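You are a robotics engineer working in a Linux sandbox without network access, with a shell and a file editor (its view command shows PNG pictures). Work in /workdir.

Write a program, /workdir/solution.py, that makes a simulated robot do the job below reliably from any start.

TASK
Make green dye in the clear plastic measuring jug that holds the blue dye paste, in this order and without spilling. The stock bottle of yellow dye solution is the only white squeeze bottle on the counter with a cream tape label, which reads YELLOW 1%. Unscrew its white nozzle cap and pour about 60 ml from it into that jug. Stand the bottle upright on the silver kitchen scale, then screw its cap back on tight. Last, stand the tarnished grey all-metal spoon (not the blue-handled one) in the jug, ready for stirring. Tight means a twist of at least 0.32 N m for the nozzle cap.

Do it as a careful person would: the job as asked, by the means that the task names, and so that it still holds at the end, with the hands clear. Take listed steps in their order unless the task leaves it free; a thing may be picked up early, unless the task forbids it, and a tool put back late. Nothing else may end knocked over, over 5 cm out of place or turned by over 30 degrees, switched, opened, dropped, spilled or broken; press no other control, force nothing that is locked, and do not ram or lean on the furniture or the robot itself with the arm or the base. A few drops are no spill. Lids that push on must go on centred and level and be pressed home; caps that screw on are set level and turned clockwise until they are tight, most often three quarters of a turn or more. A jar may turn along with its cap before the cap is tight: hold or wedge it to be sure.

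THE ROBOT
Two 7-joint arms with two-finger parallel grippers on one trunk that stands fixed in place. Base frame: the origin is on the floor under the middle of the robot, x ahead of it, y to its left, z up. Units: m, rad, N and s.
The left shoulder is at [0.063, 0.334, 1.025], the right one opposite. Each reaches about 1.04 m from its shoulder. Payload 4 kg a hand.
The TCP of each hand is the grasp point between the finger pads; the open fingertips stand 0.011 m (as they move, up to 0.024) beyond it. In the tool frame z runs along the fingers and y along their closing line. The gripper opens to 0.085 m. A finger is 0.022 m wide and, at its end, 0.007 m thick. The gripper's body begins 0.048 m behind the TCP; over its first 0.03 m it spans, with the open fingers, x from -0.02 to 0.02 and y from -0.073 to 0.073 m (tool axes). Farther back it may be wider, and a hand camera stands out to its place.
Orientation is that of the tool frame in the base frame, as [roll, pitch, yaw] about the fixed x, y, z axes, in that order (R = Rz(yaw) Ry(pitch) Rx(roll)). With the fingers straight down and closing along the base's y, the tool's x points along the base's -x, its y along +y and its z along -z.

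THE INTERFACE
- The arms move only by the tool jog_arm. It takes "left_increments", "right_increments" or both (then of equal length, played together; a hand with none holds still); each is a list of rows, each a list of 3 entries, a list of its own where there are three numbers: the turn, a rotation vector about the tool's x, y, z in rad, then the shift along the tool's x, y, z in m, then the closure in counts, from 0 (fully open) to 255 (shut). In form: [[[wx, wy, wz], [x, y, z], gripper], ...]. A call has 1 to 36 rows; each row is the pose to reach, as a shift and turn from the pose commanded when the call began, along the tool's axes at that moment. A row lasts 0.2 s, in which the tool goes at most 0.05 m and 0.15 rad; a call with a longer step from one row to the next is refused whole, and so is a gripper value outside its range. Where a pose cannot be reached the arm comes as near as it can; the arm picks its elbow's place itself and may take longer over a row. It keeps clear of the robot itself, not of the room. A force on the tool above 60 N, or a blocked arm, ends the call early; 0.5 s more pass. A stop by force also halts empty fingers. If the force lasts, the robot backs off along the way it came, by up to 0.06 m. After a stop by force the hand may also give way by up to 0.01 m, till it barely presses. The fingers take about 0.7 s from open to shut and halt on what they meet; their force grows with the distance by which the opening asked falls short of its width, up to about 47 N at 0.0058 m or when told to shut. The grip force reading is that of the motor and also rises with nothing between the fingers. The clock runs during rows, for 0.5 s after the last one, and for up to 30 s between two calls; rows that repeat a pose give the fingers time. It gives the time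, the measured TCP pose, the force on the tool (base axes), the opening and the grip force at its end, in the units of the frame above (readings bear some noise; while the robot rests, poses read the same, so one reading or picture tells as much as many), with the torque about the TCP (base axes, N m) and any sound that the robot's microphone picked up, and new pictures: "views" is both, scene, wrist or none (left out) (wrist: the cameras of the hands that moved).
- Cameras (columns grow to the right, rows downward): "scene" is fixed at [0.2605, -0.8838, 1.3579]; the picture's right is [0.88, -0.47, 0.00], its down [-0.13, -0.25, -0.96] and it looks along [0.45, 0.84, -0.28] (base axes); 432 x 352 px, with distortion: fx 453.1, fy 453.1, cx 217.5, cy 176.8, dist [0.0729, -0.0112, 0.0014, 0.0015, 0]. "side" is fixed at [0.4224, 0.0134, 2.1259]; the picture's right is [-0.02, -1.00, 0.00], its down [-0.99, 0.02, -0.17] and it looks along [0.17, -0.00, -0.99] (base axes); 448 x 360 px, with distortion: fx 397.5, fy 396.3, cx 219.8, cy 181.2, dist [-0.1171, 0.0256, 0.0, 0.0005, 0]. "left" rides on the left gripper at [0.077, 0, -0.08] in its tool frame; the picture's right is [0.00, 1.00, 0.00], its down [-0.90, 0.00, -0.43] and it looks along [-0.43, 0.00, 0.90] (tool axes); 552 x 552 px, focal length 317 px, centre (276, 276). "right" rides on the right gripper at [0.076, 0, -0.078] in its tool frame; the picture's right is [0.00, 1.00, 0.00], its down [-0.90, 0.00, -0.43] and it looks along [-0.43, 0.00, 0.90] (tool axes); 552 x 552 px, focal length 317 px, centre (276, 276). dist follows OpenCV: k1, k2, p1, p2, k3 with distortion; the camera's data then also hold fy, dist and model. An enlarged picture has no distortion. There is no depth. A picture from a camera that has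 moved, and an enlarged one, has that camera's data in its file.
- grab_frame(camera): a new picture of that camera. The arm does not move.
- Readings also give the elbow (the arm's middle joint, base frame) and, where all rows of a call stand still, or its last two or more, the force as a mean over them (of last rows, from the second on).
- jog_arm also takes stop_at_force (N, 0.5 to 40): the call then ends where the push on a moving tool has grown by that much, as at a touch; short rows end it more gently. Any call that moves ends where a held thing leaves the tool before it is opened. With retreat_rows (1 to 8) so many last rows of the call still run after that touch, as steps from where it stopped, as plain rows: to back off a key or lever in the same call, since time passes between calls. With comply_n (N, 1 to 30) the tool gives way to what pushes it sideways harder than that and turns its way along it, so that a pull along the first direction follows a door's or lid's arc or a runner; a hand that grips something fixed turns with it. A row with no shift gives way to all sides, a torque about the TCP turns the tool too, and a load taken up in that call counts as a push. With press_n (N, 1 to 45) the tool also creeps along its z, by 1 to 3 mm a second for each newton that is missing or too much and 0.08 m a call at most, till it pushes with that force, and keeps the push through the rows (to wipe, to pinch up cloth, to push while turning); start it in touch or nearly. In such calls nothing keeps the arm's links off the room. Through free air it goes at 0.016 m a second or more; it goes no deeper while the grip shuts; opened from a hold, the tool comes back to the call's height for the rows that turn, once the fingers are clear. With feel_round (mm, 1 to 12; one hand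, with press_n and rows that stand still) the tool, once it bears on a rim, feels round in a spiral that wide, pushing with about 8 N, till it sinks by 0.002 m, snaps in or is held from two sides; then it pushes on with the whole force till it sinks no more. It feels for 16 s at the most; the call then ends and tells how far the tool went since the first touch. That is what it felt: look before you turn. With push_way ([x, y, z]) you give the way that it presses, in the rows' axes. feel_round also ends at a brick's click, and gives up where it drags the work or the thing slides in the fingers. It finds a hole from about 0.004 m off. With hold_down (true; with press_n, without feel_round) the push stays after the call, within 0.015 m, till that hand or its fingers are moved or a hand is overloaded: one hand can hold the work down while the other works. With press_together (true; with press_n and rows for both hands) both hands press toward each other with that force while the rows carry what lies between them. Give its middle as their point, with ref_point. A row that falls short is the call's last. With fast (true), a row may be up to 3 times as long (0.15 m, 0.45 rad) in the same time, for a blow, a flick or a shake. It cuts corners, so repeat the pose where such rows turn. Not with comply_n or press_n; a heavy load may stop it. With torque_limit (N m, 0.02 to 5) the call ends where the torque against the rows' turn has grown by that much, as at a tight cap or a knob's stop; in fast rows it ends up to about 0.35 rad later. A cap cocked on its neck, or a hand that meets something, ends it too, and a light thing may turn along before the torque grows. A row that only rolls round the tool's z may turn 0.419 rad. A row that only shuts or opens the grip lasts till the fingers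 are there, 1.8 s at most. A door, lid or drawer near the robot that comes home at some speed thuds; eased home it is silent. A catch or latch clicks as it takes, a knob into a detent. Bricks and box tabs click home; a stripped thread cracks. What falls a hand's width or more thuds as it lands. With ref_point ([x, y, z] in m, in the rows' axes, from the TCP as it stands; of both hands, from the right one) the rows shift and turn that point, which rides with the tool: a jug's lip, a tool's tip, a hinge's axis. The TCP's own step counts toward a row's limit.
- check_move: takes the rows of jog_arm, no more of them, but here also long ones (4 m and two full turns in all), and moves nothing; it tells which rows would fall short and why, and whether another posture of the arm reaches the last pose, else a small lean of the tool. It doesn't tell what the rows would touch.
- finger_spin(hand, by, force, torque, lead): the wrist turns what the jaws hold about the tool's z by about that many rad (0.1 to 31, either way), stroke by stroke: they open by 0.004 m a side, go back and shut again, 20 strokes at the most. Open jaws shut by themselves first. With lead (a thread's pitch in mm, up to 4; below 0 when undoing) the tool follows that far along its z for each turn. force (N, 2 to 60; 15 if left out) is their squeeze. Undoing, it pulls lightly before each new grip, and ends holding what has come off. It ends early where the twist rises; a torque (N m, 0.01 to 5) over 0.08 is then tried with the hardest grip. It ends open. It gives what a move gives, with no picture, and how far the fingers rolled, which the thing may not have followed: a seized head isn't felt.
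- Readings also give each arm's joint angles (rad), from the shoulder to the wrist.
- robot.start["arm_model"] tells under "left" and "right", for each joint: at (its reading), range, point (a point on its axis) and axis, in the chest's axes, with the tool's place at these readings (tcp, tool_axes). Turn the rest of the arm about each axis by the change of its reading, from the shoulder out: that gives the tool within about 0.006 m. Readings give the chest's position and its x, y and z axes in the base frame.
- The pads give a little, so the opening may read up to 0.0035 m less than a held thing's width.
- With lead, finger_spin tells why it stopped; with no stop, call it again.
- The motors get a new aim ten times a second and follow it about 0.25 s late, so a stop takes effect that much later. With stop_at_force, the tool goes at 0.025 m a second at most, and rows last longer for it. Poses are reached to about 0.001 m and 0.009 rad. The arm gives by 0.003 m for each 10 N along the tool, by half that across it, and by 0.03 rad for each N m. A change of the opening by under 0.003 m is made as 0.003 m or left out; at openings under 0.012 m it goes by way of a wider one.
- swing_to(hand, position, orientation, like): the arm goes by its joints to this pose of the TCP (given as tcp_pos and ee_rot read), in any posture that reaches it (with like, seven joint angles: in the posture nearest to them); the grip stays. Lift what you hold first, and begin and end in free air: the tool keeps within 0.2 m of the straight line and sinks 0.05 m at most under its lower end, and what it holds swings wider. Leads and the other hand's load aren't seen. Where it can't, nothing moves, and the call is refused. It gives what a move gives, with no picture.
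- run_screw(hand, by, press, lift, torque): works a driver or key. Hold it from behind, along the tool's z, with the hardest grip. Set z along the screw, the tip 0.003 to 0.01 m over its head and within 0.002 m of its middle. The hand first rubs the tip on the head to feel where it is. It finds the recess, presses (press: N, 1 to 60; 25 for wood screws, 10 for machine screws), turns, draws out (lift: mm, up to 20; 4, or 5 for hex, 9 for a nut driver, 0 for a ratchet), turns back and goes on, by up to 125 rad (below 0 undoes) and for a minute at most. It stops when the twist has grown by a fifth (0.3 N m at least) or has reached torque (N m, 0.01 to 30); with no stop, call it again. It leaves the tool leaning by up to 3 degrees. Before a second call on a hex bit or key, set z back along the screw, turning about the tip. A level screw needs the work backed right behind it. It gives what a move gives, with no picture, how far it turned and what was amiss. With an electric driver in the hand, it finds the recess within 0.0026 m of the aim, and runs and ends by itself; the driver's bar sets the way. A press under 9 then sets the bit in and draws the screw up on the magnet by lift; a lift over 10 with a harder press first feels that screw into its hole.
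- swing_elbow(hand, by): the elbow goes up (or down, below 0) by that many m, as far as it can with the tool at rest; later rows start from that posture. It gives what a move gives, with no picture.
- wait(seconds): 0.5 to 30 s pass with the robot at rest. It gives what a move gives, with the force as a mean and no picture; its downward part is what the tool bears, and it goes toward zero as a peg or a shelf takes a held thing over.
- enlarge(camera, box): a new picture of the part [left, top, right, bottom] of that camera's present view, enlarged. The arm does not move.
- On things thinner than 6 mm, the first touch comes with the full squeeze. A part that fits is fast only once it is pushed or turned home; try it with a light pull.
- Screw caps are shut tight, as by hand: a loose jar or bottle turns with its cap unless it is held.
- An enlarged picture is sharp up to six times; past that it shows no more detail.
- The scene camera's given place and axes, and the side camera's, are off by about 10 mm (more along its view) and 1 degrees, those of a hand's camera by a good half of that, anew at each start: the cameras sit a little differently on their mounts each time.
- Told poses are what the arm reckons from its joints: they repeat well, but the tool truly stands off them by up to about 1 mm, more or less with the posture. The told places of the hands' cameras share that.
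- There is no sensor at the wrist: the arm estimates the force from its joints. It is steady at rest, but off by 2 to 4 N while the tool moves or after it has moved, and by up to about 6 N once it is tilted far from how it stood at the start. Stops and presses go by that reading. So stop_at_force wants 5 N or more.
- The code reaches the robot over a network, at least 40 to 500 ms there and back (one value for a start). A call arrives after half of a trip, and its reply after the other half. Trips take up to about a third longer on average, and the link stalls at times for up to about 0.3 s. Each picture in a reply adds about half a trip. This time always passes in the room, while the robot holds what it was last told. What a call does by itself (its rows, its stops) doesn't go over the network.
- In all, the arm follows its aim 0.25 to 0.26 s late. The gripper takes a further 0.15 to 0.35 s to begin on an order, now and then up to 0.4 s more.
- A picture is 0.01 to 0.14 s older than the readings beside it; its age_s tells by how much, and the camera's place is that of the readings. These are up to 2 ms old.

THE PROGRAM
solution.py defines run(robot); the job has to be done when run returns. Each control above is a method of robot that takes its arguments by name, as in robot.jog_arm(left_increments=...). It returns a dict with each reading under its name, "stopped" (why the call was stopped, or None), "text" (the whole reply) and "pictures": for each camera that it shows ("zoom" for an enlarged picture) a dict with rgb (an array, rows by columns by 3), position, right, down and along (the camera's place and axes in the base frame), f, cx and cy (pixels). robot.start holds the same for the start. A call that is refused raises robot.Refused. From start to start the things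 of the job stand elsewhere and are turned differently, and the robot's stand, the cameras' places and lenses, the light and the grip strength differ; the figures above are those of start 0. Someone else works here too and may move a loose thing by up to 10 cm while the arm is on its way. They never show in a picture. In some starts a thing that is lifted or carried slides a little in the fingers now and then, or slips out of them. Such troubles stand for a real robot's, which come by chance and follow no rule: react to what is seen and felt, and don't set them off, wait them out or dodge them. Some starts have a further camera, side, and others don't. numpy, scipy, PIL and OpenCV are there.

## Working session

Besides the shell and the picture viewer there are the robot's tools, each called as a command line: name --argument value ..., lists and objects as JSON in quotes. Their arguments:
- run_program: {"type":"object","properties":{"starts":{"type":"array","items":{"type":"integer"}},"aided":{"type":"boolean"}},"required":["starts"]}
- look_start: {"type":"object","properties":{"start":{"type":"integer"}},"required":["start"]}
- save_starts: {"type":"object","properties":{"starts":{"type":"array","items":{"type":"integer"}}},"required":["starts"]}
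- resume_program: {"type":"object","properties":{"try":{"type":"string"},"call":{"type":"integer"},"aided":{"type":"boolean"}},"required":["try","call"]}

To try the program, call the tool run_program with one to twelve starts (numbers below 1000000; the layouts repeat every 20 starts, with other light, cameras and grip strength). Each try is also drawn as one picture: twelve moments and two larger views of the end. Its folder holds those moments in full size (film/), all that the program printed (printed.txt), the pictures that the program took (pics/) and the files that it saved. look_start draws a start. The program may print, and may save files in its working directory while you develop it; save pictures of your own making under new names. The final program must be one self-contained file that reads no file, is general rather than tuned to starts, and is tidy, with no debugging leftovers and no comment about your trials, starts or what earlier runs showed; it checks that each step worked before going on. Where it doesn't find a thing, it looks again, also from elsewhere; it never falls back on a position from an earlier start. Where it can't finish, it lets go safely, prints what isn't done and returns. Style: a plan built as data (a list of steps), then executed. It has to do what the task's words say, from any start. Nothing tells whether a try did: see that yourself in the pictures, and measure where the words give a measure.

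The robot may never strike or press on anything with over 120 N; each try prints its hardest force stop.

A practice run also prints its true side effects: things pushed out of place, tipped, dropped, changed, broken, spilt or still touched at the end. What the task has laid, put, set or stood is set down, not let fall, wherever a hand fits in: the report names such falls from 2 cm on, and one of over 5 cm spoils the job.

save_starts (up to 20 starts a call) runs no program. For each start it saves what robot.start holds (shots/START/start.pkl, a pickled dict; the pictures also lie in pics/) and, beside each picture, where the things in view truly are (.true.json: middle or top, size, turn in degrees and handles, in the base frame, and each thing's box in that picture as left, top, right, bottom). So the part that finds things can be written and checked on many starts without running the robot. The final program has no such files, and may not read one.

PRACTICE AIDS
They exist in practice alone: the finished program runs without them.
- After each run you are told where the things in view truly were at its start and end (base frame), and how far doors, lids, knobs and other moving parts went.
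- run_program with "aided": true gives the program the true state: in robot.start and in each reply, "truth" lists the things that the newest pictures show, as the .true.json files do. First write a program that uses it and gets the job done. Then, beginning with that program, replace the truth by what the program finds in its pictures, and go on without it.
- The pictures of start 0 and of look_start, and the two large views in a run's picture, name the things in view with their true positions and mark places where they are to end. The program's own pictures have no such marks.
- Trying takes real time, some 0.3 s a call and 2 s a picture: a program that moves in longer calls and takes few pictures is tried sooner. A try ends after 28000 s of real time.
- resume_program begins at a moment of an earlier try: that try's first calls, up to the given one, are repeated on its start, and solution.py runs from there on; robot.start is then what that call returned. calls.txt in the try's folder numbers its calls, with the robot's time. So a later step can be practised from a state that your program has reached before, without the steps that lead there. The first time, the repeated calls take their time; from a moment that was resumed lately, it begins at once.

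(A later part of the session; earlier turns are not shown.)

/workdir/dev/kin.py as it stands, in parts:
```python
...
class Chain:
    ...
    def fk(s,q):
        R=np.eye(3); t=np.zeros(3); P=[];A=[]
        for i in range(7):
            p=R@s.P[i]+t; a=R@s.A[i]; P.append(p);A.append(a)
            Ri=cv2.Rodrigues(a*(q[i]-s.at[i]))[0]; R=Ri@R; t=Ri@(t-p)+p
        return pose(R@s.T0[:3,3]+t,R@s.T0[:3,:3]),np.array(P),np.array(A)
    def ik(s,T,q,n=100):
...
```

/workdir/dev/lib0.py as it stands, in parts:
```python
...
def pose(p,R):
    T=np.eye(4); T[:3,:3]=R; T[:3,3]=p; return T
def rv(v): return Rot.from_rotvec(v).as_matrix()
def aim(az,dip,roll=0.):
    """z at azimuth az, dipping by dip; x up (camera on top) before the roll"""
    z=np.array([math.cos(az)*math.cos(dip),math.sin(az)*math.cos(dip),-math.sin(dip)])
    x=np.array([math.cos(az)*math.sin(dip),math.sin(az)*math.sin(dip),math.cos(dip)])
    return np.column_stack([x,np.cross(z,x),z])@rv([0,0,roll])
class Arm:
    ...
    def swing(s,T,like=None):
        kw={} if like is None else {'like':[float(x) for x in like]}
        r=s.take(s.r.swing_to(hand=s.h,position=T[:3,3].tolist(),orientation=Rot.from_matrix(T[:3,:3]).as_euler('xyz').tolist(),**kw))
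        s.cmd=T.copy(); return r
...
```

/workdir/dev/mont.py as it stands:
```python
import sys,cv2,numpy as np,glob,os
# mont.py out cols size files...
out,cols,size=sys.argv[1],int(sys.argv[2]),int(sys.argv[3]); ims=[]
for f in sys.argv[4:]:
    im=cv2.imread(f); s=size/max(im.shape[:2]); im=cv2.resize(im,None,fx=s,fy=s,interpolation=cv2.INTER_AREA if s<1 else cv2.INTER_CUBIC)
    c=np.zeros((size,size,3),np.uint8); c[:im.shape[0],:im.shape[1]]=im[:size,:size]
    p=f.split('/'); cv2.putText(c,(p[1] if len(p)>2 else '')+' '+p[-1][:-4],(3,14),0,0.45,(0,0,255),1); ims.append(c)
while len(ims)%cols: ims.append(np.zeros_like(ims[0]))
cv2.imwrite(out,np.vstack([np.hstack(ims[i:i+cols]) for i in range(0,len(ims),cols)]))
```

View /workdir/m.png

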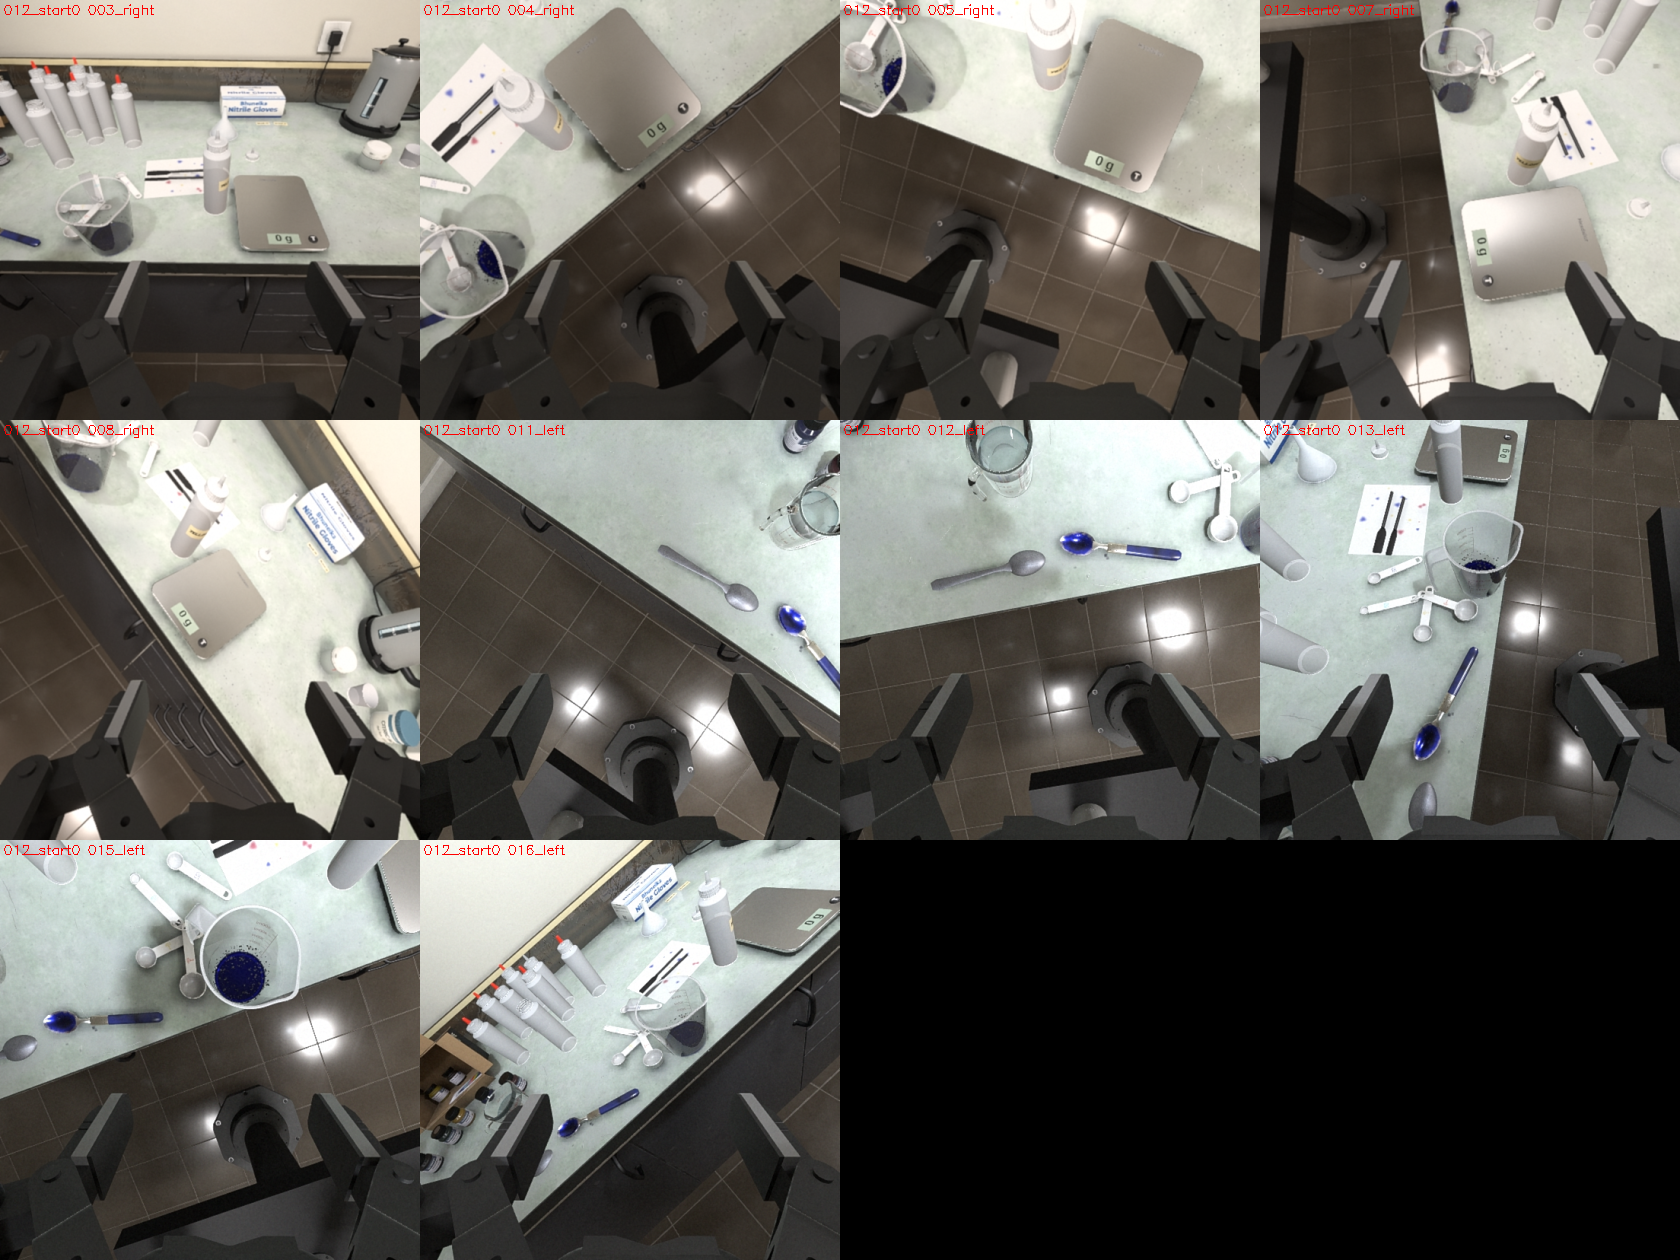

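View /workdir/start0/pics/000_scene.png

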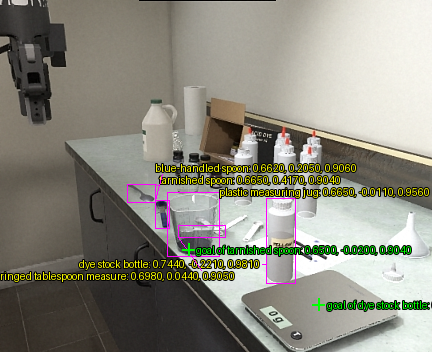

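```bash
cd /workdir; cat runs/012_start0/calls.txt | cut -c1-150; python - <<'E'
import pickle,numpy as np,json
for s in range(20):
    st=pickle.load(open(f'shots/{s}/start.pkl','rb'))
    t={x['name']:x for x in json.load(open(f'shots/{s}/pics/000_scene.true.json'))['things']}
    print(s,st['left_tcp_pos'],st['right_tcp_pos'],list(st['pictures']),'B',t.get('dye stock bottle',{}).get('centre'),t.get('dye stock bottle',{}).get('yaw'),'J',t.get('mixing jug',{}).get('top'),'S',t.get('tarnished spoon',{}).get('centre'),t.get('tarnished spoon',{}).get('yaw'))
E
```

```text
1 11.4 s swing_to
2 12.3 s jog_arm
3 15.0 s jog_arm
4 17.4 s jog_arm
5 20.1 s jog_arm
6 22.3 s jog_arm
7 31.7 s swing_to
8 32.6 s jog_arm
9 34.7 s jog_arm
10 37.6 s jog_arm
11 40.4 s jog_arm
12 42.8 s jog_arm
0 [0.3706, 0.0693, 1.222] [0.3287, -0.1836, 1.2567] ['scene', 'right', 'left', 'side'] B [0.744, -0.221, 0.981] -11.0 J [0.65, -0.02, 0.904] S [0.665, 0.417, 0.904] -87.0
1 [0.347, 0.1471, 1.2553] [0.3406, -0.1597, 1.222] ['scene', 'right', 'left', 'side'] B [0.77, -0.11, 0.981] -79.0 J [0.65, 0.03, 0.904] S [0.66, 0.428, 0.904] -90.0
2 [0.3717, 0.0548, 1.2218] [0.3108, -0.2121, 1.222] ['scene', 'right', 'left', 'side'] B [0.761, -0.251, 0.981] 115.0 J [0.65, -0.07, 0.904] S [0.659, 0.404, 0.904] 89.0
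3 [0.3544, 0.1259, 1.2221] [0.3095, -0.2134, 1.222] ['scene', 'right', 'left', 'side'] B [0.592, -0.205, 0.981] 165.0 J [0.55, -0.02, 0.904] S [0.56, 0.378, 0.904] -90.0
4 [0.3559, 0.1216, 1.2223] [0.2938, -0.5909, 1.2217] ['scene', 'right', 'left', 'side'] B [0.59, -0.154, 0.981] 150.0 J [0.55, -0.02, 0.904] S [0.526, 0.515, 0.904] -94.0
5 [0.3588, 0.1121, 1.2217] [0.3144, -0.2073, 1.2217] ['scene', 'right', 'left', 'side'] B [0.707, -0.204, 0.981] 115.0 J [0.65, -0.02, 0.904] S [0.66, 0.378, 0.904] -90.0
6 [0.3453, 0.1491, 1.2561] [0.3412, -0.1581, 1.222] ['scene', 'right', 'left', 'side'] B [0.674, -0.155, 0.981] -23.0 J [0.6, 0.03, 0.904] S [0.61, 0.428, 0.904] -90.0
7 [0.3647, 0.0913, 1.222] [0.3128, -0.2092, 1.2221] ['scene', 'right', 'left', 'side'] B [0.583, -0.156, 0.981] -46.0 J [0.6, -0.02, 0.904] S [0.61, 0.378, 0.904] -90.0
8 [0.3479, 0.1435, 1.2222] [0.3269, -0.1849, 1.2219] ['scene', 'right', 'left', 'side'] B [0.741, -0.2, 0.981] -177.0 J [0.65, -0.02, 0.904] S [0.646, 0.448, 0.904] 80.0
9 [0.3531, 0.1291, 1.222] [0.3247, -0.1899, 1.2221] ['scene', 'right', 'left', 'side'] B [0.586, -0.207, 0.981] -16.0 J [0.6, -0.02, 0.904] S [0.592, 0.442, 0.904] -85.0
10 [0.361, 0.1067, 1.2224] [0.3448, -0.1516, 1.2227] ['scene', 'right', 'left', 'side'] B [0.66, -0.105, 0.981] 6.0 J [0.65, 0.03, 0.904] S [0.644, 0.469, 0.904] -63.0
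11 [0.3691, 0.0698, 1.2224] [0.3255, -0.1885, 1.222] ['scene', 'right', 'left', 'side'] B [0.588, -0.154, 0.981] 143.0 J [0.6, -0.02, 0.904] S [0.61, 0.378, 0.904] -90.0
12 [0.3554, 0.1247, 1.2479] [0.3262, -0.1872, 1.2221] ['scene', 'right', 'left', 'side'] B [0.67, -0.195, 0.981] -20.0 J [0.6, -0.02, 0.904] S [0.61, 0.378, 0.904] -90.0
13 [0.3488, 0.141, 1.2221] [0.3289, -0.1825, 1.2219] ['scene', 'right', 'left', 'side'] B [0.722, -0.159, 0.981] -14.0 J [0.6, -0.02, 0.904] S [0.599, 0.425, 0.904] -112.0
14 [0.3637, 0.0948, 1.2223] [0.3272, -0.1857, 1.2219] ['scene', 'right', 'left', 'side'] B [0.63, -0.207, 0.981] -15.0 J [0.6, -0.02, 0.904] S [0.594, 0.477, 0.904] 95.0
15 [0.3591, 0.1135, 1.2222] [0.2887, -0.595, 1.2219] ['scene', 'right', 'left', 'side'] B [0.661, -0.188, 0.981] 67.0 J [0.6, -0.02, 0.904] S [0.609, 0.463, 0.904] 97.0
16 [0.365, 0.0913, 1.2217] [0.332, -0.177, 1.2557] ['scene', 'right', 'left', 'side'] B [0.665, -0.163, 0.981] 173.0 J [0.65, -0.02, 0.904] S [0.66, 0.378, 0.904] -90.0
17 [0.3483, 0.1429, 1.2495] [0.2903, -0.5934, 1.2219] ['scene', 'right', 'left', 'side'] B [0.724, -0.183, 0.981] 38.0 J [0.6, -0.02, 0.904] S [0.622, 0.455, 0.904] 94.0
18 [0.3663, 0.0853, 1.222] [0.3349, -0.1716, 1.2219] ['scene', 'right', 'left', 'side'] B [0.668, -0.175, 0.981] 73.0 J [0.6, -0.02, 0.904] S [0.631, 0.446, 0.904] -98.0
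19 [0.3723, 0.054, 1.2219] [0.3037, -0.223, 1.2223] ['scene', 'right', 'left', 'side'] B [0.745, -0.202, 0.981] 91.0 J [0.65, -0.07, 0.904] S [0.66, 0.328, 0.904] -90.0
```

```bash
cd /workdir; cat > dev/surv.py <<'E'
import sys; sys.path.insert(0,'/workdir/dev')
from kin import *
d=math.radians
def view(target,az,dip,dist,roll=0):
    az,dip=d(az),d(dip)
    ray=aim(az,dip)[:,2]; cam=np.array(target)-dist*ray
    Rc=aim(az,dip,d(roll))           # frame whose z is the ray
    R=Rc@rv([0,d(12),0])             # tool z lies 12 deg above the ray
    return pose(cam-R@np.array([0.077,0,-0.08]),R)
A=(0.68,-0.22,0.93); B=(0.62,0.38,0.90); C=(0.68,-0.08,0.93)
VIEWS={'left':[(C,-15,45,0.48,0),(C,-35,72,0.38,0),(C,-80,50,0.45,0),(C,-80,50,0.45,50),(B,-25,68,0.40,0),(B,30,68,0.40,0)],
       'right':[(A,0,45,0.48,0),(A,-35,65,0.40,0),(A,25,75,0.38,0),(A,75,50,0.45,0),(A,75,50,0.45,-50),(A,30,48,0.47,-20)]}
if __name__=='__main__':
    np.set_printoptions(precision=3,suppress=True,linewidth=170)
    st=pickle.load(open('/workdir/shots/0/start.pkl','rb'))
    for h in VIEWS:
        K=Chain(st,h); print(K.lo,K.hi)
        for v in VIEWS[h]:
            T=view(*v); q,e=K.ik(T,[0,0.2,0,1.6,0,0.9,0]); X,P,_=K.fk(q)
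            print(h,v[1:],T[:3,3],T[:3,2],q,round(e,4),'elbow',P[3],'wrist',P[5])
E
python dev/surv.py
```

```text
[-3.054 -2.199 -3.054  0.035 -3.054 -2.042 -3.054] [3.054 2.199 3.054 2.531 3.054 2.042 3.054]
left (-15, 45, 0.48, 0) [0.376 0.001 1.161] [ 0.81  -0.217 -0.545] [-0.066 -0.118 -1.232  1.973  0.99   0.789 -1.519] 0.0 elbow [0.004 0.336 1.442] wrist [0.126 0.069 1.33 ]
left (-35, 72, 0.38, 0) [0.562 0.003 1.184] [ 0.41  -0.287 -0.866] [ 0.391  0.333 -0.269  1.159  0.102  1.137 -0.03 ] 0.0 elbow [0.188 0.283 1.423] wrist [0.435 0.092 1.452]
left (-80, 50, 0.45, 0) [0.632 0.189 1.165] [ 0.137 -0.776 -0.616] [-0.37   0.596 -0.363  1.072 -0.708  1.434  1.546] 0.0 elbow [0.276 0.42  1.374] wrist [0.59  0.43  1.355]
left (-80, 50, 0.45, 50) [0.68  0.181 1.178] [-0.03  -0.748 -0.663] [-0.189  0.966 -0.477  0.257 -0.483  1.889  2.067] 0.0 elbow [0.397 0.401 1.266] wrist [0.689 0.413 1.383]
left (-25, 68, 0.4, 0) [0.467 0.451 1.161] [ 0.507 -0.236 -0.829] [-0.462  0.003  0.205  1.656 -0.556  1.241  1.222] 0.0 elbow [0.06  0.336 1.446] wrist [0.31  0.525 1.418]
left (30, 68, 0.4, 0) [0.474 0.296 1.161] [ 0.484  0.28  -0.829] [ 0.307 -0.052 -0.11   1.707  0.509  1.161 -1.071] 0.0 elbow [0.04  0.342 1.445] wrist [0.324 0.209 1.418]
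[-3.054 -2.199 -3.054  0.035 -3.054 -2.042 -3.054] [3.054 2.199 3.054 2.531 3.054 2.042 3.054]
right (0, 45, 0.48, 0) [ 0.366 -0.22   1.161] [ 0.839  0.    -0.545] [-0.01  -0.613 -0.469  2.249  0.304  0.566 -0.692] 0.0 elbow [-0.185 -0.334  1.367] wrist [ 0.106 -0.22   1.33 ]
right (-35, 65, 0.4, 0) [ 0.531 -0.115  1.182] [ 0.493 -0.345 -0.799] [ 0.728  0.338 -0.093  1.211  0.67   1.502 -1.44 ] 0.0 elbow [ 0.167 -0.242  1.422] wrist [ 0.378 -0.009  1.43 ]
right (25, 75, 0.38, 0) [ 0.562 -0.275  1.191] [ 0.411  0.192 -0.891] [-0.089  0.148 -0.09   1.342 -0.193  1.226  0.466] 0.0 elbow [ 0.121 -0.341  1.441] wrist [ 0.434 -0.335  1.467]
right (75, 50, 0.45, 0) [ 0.609 -0.484  1.165] [ 0.204  0.761 -0.616] [-0.732  0.847 -0.202  0.573 -0.765  1.951  1.668] 0.0 elbow [ 0.29  -0.544  1.304] wrist [ 0.546 -0.72   1.355]
right (75, 50, 0.45, -50) [ 0.657 -0.48   1.178] [ 0.035  0.747 -0.663] [-0.441  1.364 -0.441  0.035 -0.631  2.042  1.912] 0.2469 elbow [ 0.429 -0.511  1.114] wrist [ 0.713 -0.634  1.171]
right (30, 48, 0.47, -20) [ 0.437 -0.384  1.172] [ 0.657  0.461 -0.596] [-0.275 -0.127  0.508  1.961 -0.915  1.251  1.975] 0.0 elbow [ 0.01  -0.322  1.443] wrist [ 0.233 -0.526  1.357]
```

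```bash
cd /workdir; python - <<'E'
import re
s=open('dev/surv.py').read()
s=s.replace("(C,-80,50,0.45,0),(C,-80,50,0.45,50)","(C,-85,50,0.45,0),(C,-55,52,0.45,45)").replace("(A,75,50,0.45,0),(A,75,50,0.45,-50),(A,30,48,0.47,-20)","(A,72,52,0.43,0),(A,40,52,0.45,-45)")
open('dev/surv.py','w').write(s)
E
python dev/surv.py
cat > solution.py <<'E'
import sys; sys.path.insert(0,'/workdir/dev')
from surv import *
def run(robot):
    out={'start':robot.start,'views':[]}
    for h in ('left','right'):
        A=Arm(robot,h); K=Chain(robot.start,h)
        for i,v in enumerate(VIEWS[h]):
            T=view(*v)
            q,e=K.ik(T,[0,0.2,0,1.6,0,0.9,0]); r=A.swing(T,q)
            r2=robot.grab_frame(camera=h)
            c=r2['pictures'][h]; out['views'].append((h,A.T.copy(),c,r2.get('truth')))
            print(h,i,r['clock'],r['stopped'],A.q,np.round(A.T[:3,3]-T[:3,3],4))
    pickle.dump(out,open('survey.pkl','wb'))
E
```

```text
[-3.054 -2.199 -3.054  0.035 -3.054 -2.042 -3.054] [3.054 2.199 3.054 2.531 3.054 2.042 3.054]
left (-15, 45, 0.48, 0) [0.376 0.001 1.161] [ 0.81  -0.217 -0.545] [-0.066 -0.118 -1.232  1.973  0.99   0.789 -1.519] 0.0 elbow [0.004 0.336 1.442] wrist [0.126 0.069 1.33 ]
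left (-35, 72, 0.38, 0) [0.562 0.003 1.184] [ 0.41  -0.287 -0.866] [ 0.391  0.333 -0.269  1.159  0.102  1.137 -0.03 ] 0.0 elbow [0.188 0.283 1.423] wrist [0.435 0.092 1.452]
left (-85, 50, 0.45, 0) [0.656 0.193 1.165] [ 0.069 -0.785 -0.616] [-0.334  0.728 -0.388  0.838 -0.651  1.566  1.514] 0.0 elbow [0.321 0.427 1.34 ] wrist [0.635 0.436 1.355]
left (-55, 52, 0.45, 45) [0.57  0.15  1.185] [ 0.291 -0.673 -0.68 ] [-0.282  0.276 -0.29   1.419 -0.728  1.191  2.   ] 0.0 elbow [0.167 0.367 1.43 ] wrist [0.479 0.358 1.395]
left (-25, 68, 0.4, 0) [0.467 0.451 1.161] [ 0.507 -0.236 -0.829] [-0.462  0.003  0.205  1.656 -0.556  1.241  1.222] 0.0 elbow [0.06  0.336 1.446] wrist [0.31  0.525 1.418]
left (30, 68, 0.4, 0) [0.474 0.296 1.161] [ 0.484  0.28  -0.829] [ 0.307 -0.052 -0.11   1.707  0.509  1.161 -1.071] 0.0 elbow [0.04  0.342 1.445] wrist [0.324 0.209 1.418]
[-3.054 -2.199 -3.054  0.035 -3.054 -2.042 -3.054] [3.054 2.199 3.054 2.531 3.054 2.042 3.054]
right (0, 45, 0.48, 0) [ 0.366 -0.22   1.161] [ 0.839  0.    -0.545] [-0.01  -0.613 -0.469  2.249  0.304  0.566 -0.692] 0.0 elbow [-0.185 -0.334  1.367] wrist [ 0.106 -0.22   1.33 ]
right (-35, 65, 0.4, 0) [ 0.531 -0.115  1.182] [ 0.493 -0.345 -0.799] [ 0.728  0.338 -0.093  1.211  0.67   1.502 -1.44 ] 0.0 elbow [ 0.167 -0.242  1.422] wrist [ 0.378 -0.009  1.43 ]
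right (25, 75, 0.38, 0) [ 0.562 -0.275  1.191] [ 0.411  0.192 -0.891] [-0.089  0.148 -0.09   1.342 -0.193  1.226  0.466] 0.0 elbow [ 0.121 -0.341  1.441] wrist [ 0.434 -0.335  1.467]
right (72, 52, 0.43, 0) [ 0.602 -0.461  1.158] [ 0.237  0.729 -0.643] [-0.723  0.72  -0.185  0.813 -0.74   1.81   1.714] 0.0 elbow [ 0.264 -0.517  1.342] wrist [ 0.528 -0.686  1.357]
right (40, 52, 0.45, -45) [ 0.514 -0.414  1.185] [ 0.456  0.574 -0.68 ] [-0.628  0.228  0.092  1.47  -0.844  1.522  2.333] 0.0 elbow [ 0.134 -0.391  1.435] wrist [ 0.373 -0.591  1.395]
```

run_program --starts '[19,2,4,7]' --aided true

```text
start 19: the program ran to its end; ended at 72 s after 22 calls; force stops 0; side effects: none; picture: runs/013_start19/film.png
truly, at the start (base frame, m): dye stock bottle middle [0.745, -0.202, 0.981], turned 91.0 degrees; plastic measuring jug middle [0.665, -0.061, 0.956], turned -149.0 degrees; kitchen scale pan top [0.748, -0.4, 0.918], turned -90.0 degrees; tarnished spoon middle [0.66, 0.328, 0.904], turned -90.0 degrees; mixing jug top [0.65, -0.07, 0.904], turned -149.0 degrees; blue-handled spoon middle [0.662, 0.155, 0.906], turned 73.0 degrees; ringed tablespoon measure middle [0.698, -0.006, 0.905], turned 166.0 degrees
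truly, at the end (base frame, m): dye stock bottle middle [0.745, -0.202, 0.981], turned 91.0 degrees; plastic measuring jug middle [0.665, -0.061, 0.956], turned -149.0 degrees; kitchen scale pan top [0.748, -0.4, 0.918], turned -90.0 degrees; tarnished spoon middle [0.66, 0.328, 0.904], turned -90.0 degrees; mixing jug top [0.65, -0.07, 0.904], turned -149.0 degrees; kitchen scale tare button middle [0.644, -0.455, 0.919], slid to -0.0 (shut 0.0, open 0.002); nozzle cap middle [0.745, -0.202, 1.068], turned 91.0 degrees; kitchen scale middle [0.73, -0.4, 0.909], turned -90.0 degrees; blue-handled spoon middle [0.662, 0.155, 0.906], turned 73.0 degrees; glass measuring cup middle [0.794, 0.312, 0.943], turned -50.0 degrees; ringed tablespoon measure middle [0.698, -0.006, 0.905], turned 166.0 degrees
truly, parts that move: eighth-teaspoon measure turns from -70 (shut) to 70 (open) degrees: -0 at the start, -0 to -0 on the way, -0 at the end; spoon ring turns from -40 (shut) to 40 (open) degrees: -0 at the start, -0 to -0 on the way, -0 at the end; kitchen scale tare button slides from 0 (shut) to 2 (open) mm: -0 at the start, -0 to -0 on the way, -0 at the end; dial turns from 0 (shut) to 355 (open) degrees: 0 at the start, 0 to 0 on the way, 0 at the end
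left 0 12.0 None [-0.047 -0.115 -1.215  1.97   0.984  0.794 -1.515] [-0.0002  0.0006  0.0005]
left 1 18.1 None [ 0.391  0.332 -0.271  1.162  0.106  1.134 -0.037] [-0.0003 -0.0001  0.0001]
left 2 24.2 None [-0.351  0.731 -0.433  0.843 -0.621  1.55   1.499] [0.0001 0.     0.0002]
left 3 27.3 None [-0.29   0.276 -0.302  1.419 -0.723  1.187  1.993] [-0.0001  0.0001 -0.0002]
left 4 31.3 None [-0.593  0.007  0.075  1.655 -0.562  1.241  1.229] [ 0.0001  0.0001 -0.0002]
left 5 39.5 None [ 0.19  -0.049 -0.218  1.702  0.499  1.159 -1.056] [ 0.0001  0.0004 -0.0004]
right 0 50.4 None [-0.024 -0.618 -0.475  2.251  0.29   0.56  -0.677] [0.0002 0.0002 0.0001]
right 1 54.8 None [ 0.716  0.339 -0.112  1.21   0.677  1.508 -1.443] [ 0.0001 -0.0002 -0.0002]
right 2 62.0 None [-0.12   0.148 -0.129  1.344 -0.183  1.222  0.454] [-0.0001 -0.0001 -0.0001]
right 3 67.2 None [-0.744  0.723 -0.239  0.815 -0.707  1.794  1.703] [ 0.0004  0.0002 -0.0001]
right 4 70.7 None [-0.639  0.229  0.075  1.466 -0.836  1.52   2.327] [ 0.0002 -0.0005 -0.0004]

start 2: the program ran to its end; ended at 62 s after 22 calls; force stops 0; side effects: none; picture: runs/013_start2/film.png
truly, at the start (base frame, m): dye stock bottle middle [0.761, -0.251, 0.981], turned 115.0 degrees; plastic measuring jug middle [0.665, -0.061, 0.956], turned -149.0 degrees; kitchen scale pan top [0.748, -0.4, 0.918], turned -90.0 degrees; tarnished spoon middle [0.659, 0.404, 0.904], turned 89.0 degrees; mixing jug top [0.65, -0.07, 0.904], turned -149.0 degrees; blue-handled spoon middle [0.662, 0.155, 0.906], turned 73.0 degrees; ringed tablespoon measure middle [0.698, -0.006, 0.905], turned 166.0 degrees
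truly, at the end (base frame, m): dye stock bottle middle [0.761, -0.251, 0.981], turned 115.0 degrees; plastic measuring jug middle [0.665, -0.061, 0.956], turned -149.0 degrees; kitchen scale pan top [0.748, -0.4, 0.918], turned -90.0 degrees; tarnished spoon middle [0.659, 0.404, 0.904], turned 89.0 degrees; mixing jug top [0.65, -0.07, 0.904], turned -149.0 degrees; kitchen scale tare button middle [0.644, -0.455, 0.919], slid to -0.0 (shut 0.0, open 0.002); nozzle cap middle [0.761, -0.251, 1.068], turned 115.0 degrees; kitchen scale middle [0.73, -0.4, 0.909], turned -90.0 degrees; blue-handled spoon middle [0.662, 0.155, 0.906], turned 73.0 degrees; glass measuring cup middle [0.794, 0.312, 0.943], turned -50.0 degrees; ringed tablespoon measure middle [0.698, -0.006, 0.905], turned 166.0 degrees
truly, parts that move: eighth-teaspoon measure turns from -70 (shut) to 70 (open) degrees: -0 at the start, -0 to -0 on the way, -0 at the end; spoon ring turns from -40 (shut) to 40 (open) degrees: -0 at the start, -0 to -0 on the way, -0 at the end; kitchen scale tare button slides from 0 (shut) to 2 (open) mm: -0 at the start, -0 to -0 on the way, -0 at the end; dial turns from 0 (shut) to 355 (open) degrees: 0 at the start, 0 to 0 on the way, 0 at the end
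left 0 12.1 None [-0.061 -0.117 -1.229  1.974  0.991  0.789 -1.522] [-0.0004  0.0001 -0.0002]
left 1 17.2 None [ 0.394  0.332 -0.267  1.161  0.101  1.133 -0.031] [ 0.0002 -0.0003 -0.0001]
left 2 22.4 None [-0.342  0.735 -0.421  0.829 -0.625  1.564  1.496] [ 0.0004 -0.0002  0.0002]
left 3 24.7 None [-0.3    0.279 -0.316  1.415 -0.719  1.189  1.995] [-0.0001  0.0003  0.0004]
left 4 27.8 None [-0.539  0.002  0.129  1.658 -0.559  1.239  1.225] [-0.0006  0.0005  0.0002]
left 5 35.2 None [ 0.206 -0.052 -0.204  1.707  0.503  1.154 -1.061] [-0.0002  0.0001  0.0003]
right 0 45.5 None [-0.028 -0.616 -0.475  2.244  0.284  0.569 -0.668] [-0.0001 -0.0002  0.0002]
right 1 49.0 None [ 0.733  0.335 -0.08   1.213  0.665  1.496 -1.436] [ 0.0004 -0.0004  0.    ]
right 2 55.3 None [-0.094  0.147 -0.098  1.344 -0.188  1.223  0.459] [-0.0002 -0.0001  0.0002]
right 3 59.7 None [-0.74   0.728 -0.237  0.806 -0.707  1.801  1.7  ] [ 0.0005  0.0005 -0.0002]
right 4 62.4 None [-0.663  0.227  0.047  1.47  -0.834  1.513  2.321] [-0.0004 -0.0001  0.0004]

start 4: the program ran to its end; ended at 63 s after 22 calls; force stops 0; side effects: none; picture: runs/013_start4/film.png
truly, at the start (base frame, m): dye stock bottle middle [0.59, -0.154, 0.981], turned 150.0 degrees; plastic measuring jug middle [0.565, -0.011, 0.956], turned -149.0 degrees; kitchen scale pan top [0.648, -0.35, 0.918], turned -90.0 degrees; tarnished spoon middle [0.526, 0.515, 0.904], turned -94.0 degrees; mixing jug top [0.55, -0.02, 0.904], turned -149.0 degrees; blue-handled spoon middle [0.562, 0.205, 0.906], turned 73.0 degrees; ringed tablespoon measure middle [0.598, 0.044, 0.905], turned 166.0 degrees; nozzle cap middle [0.59, -0.154, 1.068], turned 150.0 degrees; teaspoon measure middle [0.632, 0.065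, 0.902], turned 97.0 degrees; kitchen scale tare button middle [0.544, -0.405, 0.919], slid to -0.0 (shut 0.0, open 0.002)
truly, at the end (base frame, m): dye stock bottle middle [0.59, -0.154, 0.981], turned 150.0 degrees; plastic measuring jug middle [0.565, -0.011, 0.956], turned -149.0 degrees; kitchen scale pan top [0.648, -0.35, 0.918], turned -90.0 degrees; tarnished spoon middle [0.526, 0.515, 0.904], turned -94.0 degrees; mixing jug top [0.55, -0.02, 0.904], turned -149.0 degrees; kitchen scale tare button middle [0.544, -0.405, 0.919], slid to -0.0 (shut 0.0, open 0.002); blue-handled spoon middle [0.562, 0.205, 0.906], turned 73.0 degrees; nozzle cap middle [0.59, -0.154, 1.068], turned 150.0 degrees; kitchen scale middle [0.63, -0.35, 0.909], turned -90.0 degrees; glass measuring cup middle [0.694, 0.362, 0.943], turned -50.0 degrees; ringed tablespoon measure middle [0.598, 0.044, 0.905], turned 166.0 degrees; teaspoon measure middle [0.632, 0.065, 0.902], turned 97.0 degrees; dye jar lid middle [0.802, 0.35, 0.951], turned -34.0 degrees; squeeze bottle middle [0.801, 0.181, 0.981], turned -70.0 degrees; spoon ring middle [0.653, 0.042, 0.912], turned to -0.0 degrees (shut -40.0, open 40.0); dye jar middle [0.802, 0.35, 0.927], turned -34.0 degrees
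truly, parts that move: kitchen scale tare button slides from 0 (shut) to 2 (open) mm: -0 at the start, -0 to -0 on the way, -0 at the end; eighth-teaspoon measure turns from -70 (shut) to 70 (open) degrees: -0 at the start, -0 to -0 on the way, -0 at the end; spoon ring turns from -40 (shut) to 40 (open) degrees: -0 at the start, -0 to -0 on the way, -0 at the end; dial turns from 0 (shut) to 355 (open) degrees: 0 at the start, 0 to 0 on the way, 0 at the end
left 0 12.4 None [-0.068 -0.115 -1.239  1.97   0.991  0.796 -1.518] [-0.0007 -0.0005  0.0003]
left 1 18.0 None [ 0.38   0.333 -0.286  1.161  0.11   1.136 -0.035] [-0.0003  0.0003 -0.    ]
left 2 23.7 None [-0.339  0.728 -0.4    0.84  -0.642  1.562  1.506] [-0.0001  0.     -0.0003]
left 3 26.4 None [-0.293  0.274 -0.305  1.424 -0.726  1.183  2.002] [-0.0003  0.0001  0.0004]
left 4 29.9 None [-0.593  0.009  0.075  1.649 -0.559  1.246  1.225] [0.     0.0005 0.0006]
left 5 37.7 None [ 0.171 -0.049 -0.236  1.702  0.497  1.159 -1.059] [-0.0003  0.0002 -0.0003]
right 0 43.6 None [-0.014 -0.614 -0.468  2.248  0.297  0.567 -0.681] [-0.0003 -0.0003  0.0002]
right 1 47.5 None [ 0.707  0.34  -0.122  1.21   0.679  1.508 -1.447] [ 0.0002  0.0003 -0.0004]
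right 2 54.2 None [-0.096  0.147 -0.094  1.344 -0.197  1.225  0.466] [-0.0004  0.0003  0.0005]
right 3 59.0 None [-0.744  0.723 -0.239  0.813 -0.705  1.796  1.696] [-0.0001  0.0002 -0.0002]
right 4 62.1 None [-0.641  0.225  0.075  1.473 -0.841  1.515  2.327] [0.0001 0.0003 0.0001]

start 7: the program ran to its end; ended at 72 s after 22 calls; force stops 0; side effects: none; picture: runs/013_start7/film.png
truly, at the start (base frame, m): dye stock bottle middle [0.583, -0.156, 0.981], turned -46.0 degrees; plastic measuring jug middle [0.615, -0.011, 0.956], turned -149.0 degrees; kitchen scale pan top [0.698, -0.35, 0.918], turned -90.0 degrees; tarnished spoon middle [0.61, 0.378, 0.904], turned -90.0 degrees; mixing jug top [0.6, -0.02, 0.904], turned -149.0 degrees; nozzle cap middle [0.583, -0.156, 1.068], turned -46.0 degrees; blue-handled spoon middle [0.612, 0.205, 0.906], turned 73.0 degrees; ringed tablespoon measure middle [0.648, 0.044, 0.905], turned 166.0 degrees; teaspoon measure middle [0.682, 0.065, 0.902], turned 97.0 degrees
truly, at the end (base frame, m): dye stock bottle middle [0.583, -0.156, 0.981], turned -46.0 degrees; plastic measuring jug middle [0.615, -0.011, 0.956], turned -149.0 degrees; kitchen scale pan top [0.698, -0.35, 0.918], turned -90.0 degrees; tarnished spoon middle [0.61, 0.378, 0.904], turned -90.0 degrees; mixing jug top [0.6, -0.02, 0.904], turned -149.0 degrees; kitchen scale tare button middle [0.594, -0.405, 0.919], slid to -0.0 (shut 0.0, open 0.002); nozzle cap middle [0.583, -0.156, 1.068], turned -46.0 degrees; blue-handled spoon middle [0.612, 0.205, 0.906], turned 73.0 degrees; kitchen scale middle [0.68, -0.35, 0.909], turned -90.0 degrees; glass measuring cup middle [0.744, 0.362, 0.943], turned -50.0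 degrees; ringed tablespoon measure middle [0.648, 0.044, 0.905], turned 166.0 degrees; teaspoon measure middle [0.682, 0.065, 0.902], turned 97.0 degrees; spoon ring middle [0.703, 0.042, 0.912], turned to -0.0 degrees (shut -40.0, open 40.0); dye jar lid middle [0.852, 0.35, 0.951], turned -34.0 degrees; squeeze bottle middle [0.851, 0.181, 0.981], turned -70.0 degrees; eighth-teaspoon measure middle [0.753, 0.06, 0.903], turned to -0.0 degrees (shut -70.0, open 70.0)
truly, parts that move: eighth-teaspoon measure turns from -70 (shut) to 70 (open) degrees: -0 at the start, -0 to -0 on the way, -0 at the end; spoon ring turns from -40 (shut) to 40 (open) degrees: -0 at the start, -0 to -0 on the way, -0 at the end; kitchen scale tare button slides from 0 (shut) to 2 (open) mm: -0 at the start, -0 to -0 on the way, -0 at the end; dial turns from 0 (shut) to 355 (open) degrees: 0 at the start, 0 to 0 on the way, 0 at the end
left 0 12.4 None [-0.045 -0.103 -1.229  1.967  1.     0.813 -1.525] [-0.0002  0.0001  0.0006]
left 1 18.3 None [ 0.38   0.333 -0.288  1.162  0.113  1.133 -0.042] [ 0.     -0.0003 -0.0004]
left 2 24.4 None [-0.342  0.726 -0.407  0.846 -0.639  1.553  1.511] [-0.0004  0.0001 -0.0003]
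left 3 27.7 None [-0.298  0.279 -0.312  1.417 -0.723  1.19   1.998] [-0.0002 -0.0001  0.0003]
left 4 31.9 None [-0.599  0.007  0.068  1.653 -0.555  1.239  1.222] [-0.0001  0.0003  0.    ]
left 5 40.2 None [ 0.159 -0.049 -0.253  1.703  0.503  1.157 -1.065] [ 0.     -0.0006  0.0001]
right 0 50.9 None [-0.024 -0.618 -0.469  2.248  0.278  0.562 -0.663] [-0.0002  0.     -0.0001]
right 1 55.3 None [ 0.735  0.339 -0.082  1.21   0.668  1.501 -1.442] [ 0.0003  0.0005 -0.0002]
right 2 62.4 None [-0.091  0.15  -0.091  1.339 -0.192  1.23   0.466] [0.0002 0.     0.0001]
right 3 67.6 None [-0.742  0.726 -0.239  0.806 -0.703  1.801  1.695] [ 0.0002 -0.0003 -0.0001]
right 4 71.1 None [-0.634  0.227  0.086  1.471 -0.841  1.518  2.328] [-0.0003 -0.0001 -0.0003]
```

```bash
ls /workdir/runs
```

```text
002_start0
003_start0
004_start0
005_start0
006_start0
007_start0
008_start0
009_start0
010_start0
011_start0
012_start0
013_start19
013_start2
013_start4
013_start7
```

```bash
cd /workdir; python dev/mont.py m.png 4 480 $(ls runs/013_start19/pics/*.png | grep -v 000_ | head -12)
```

```text
(no output)
```

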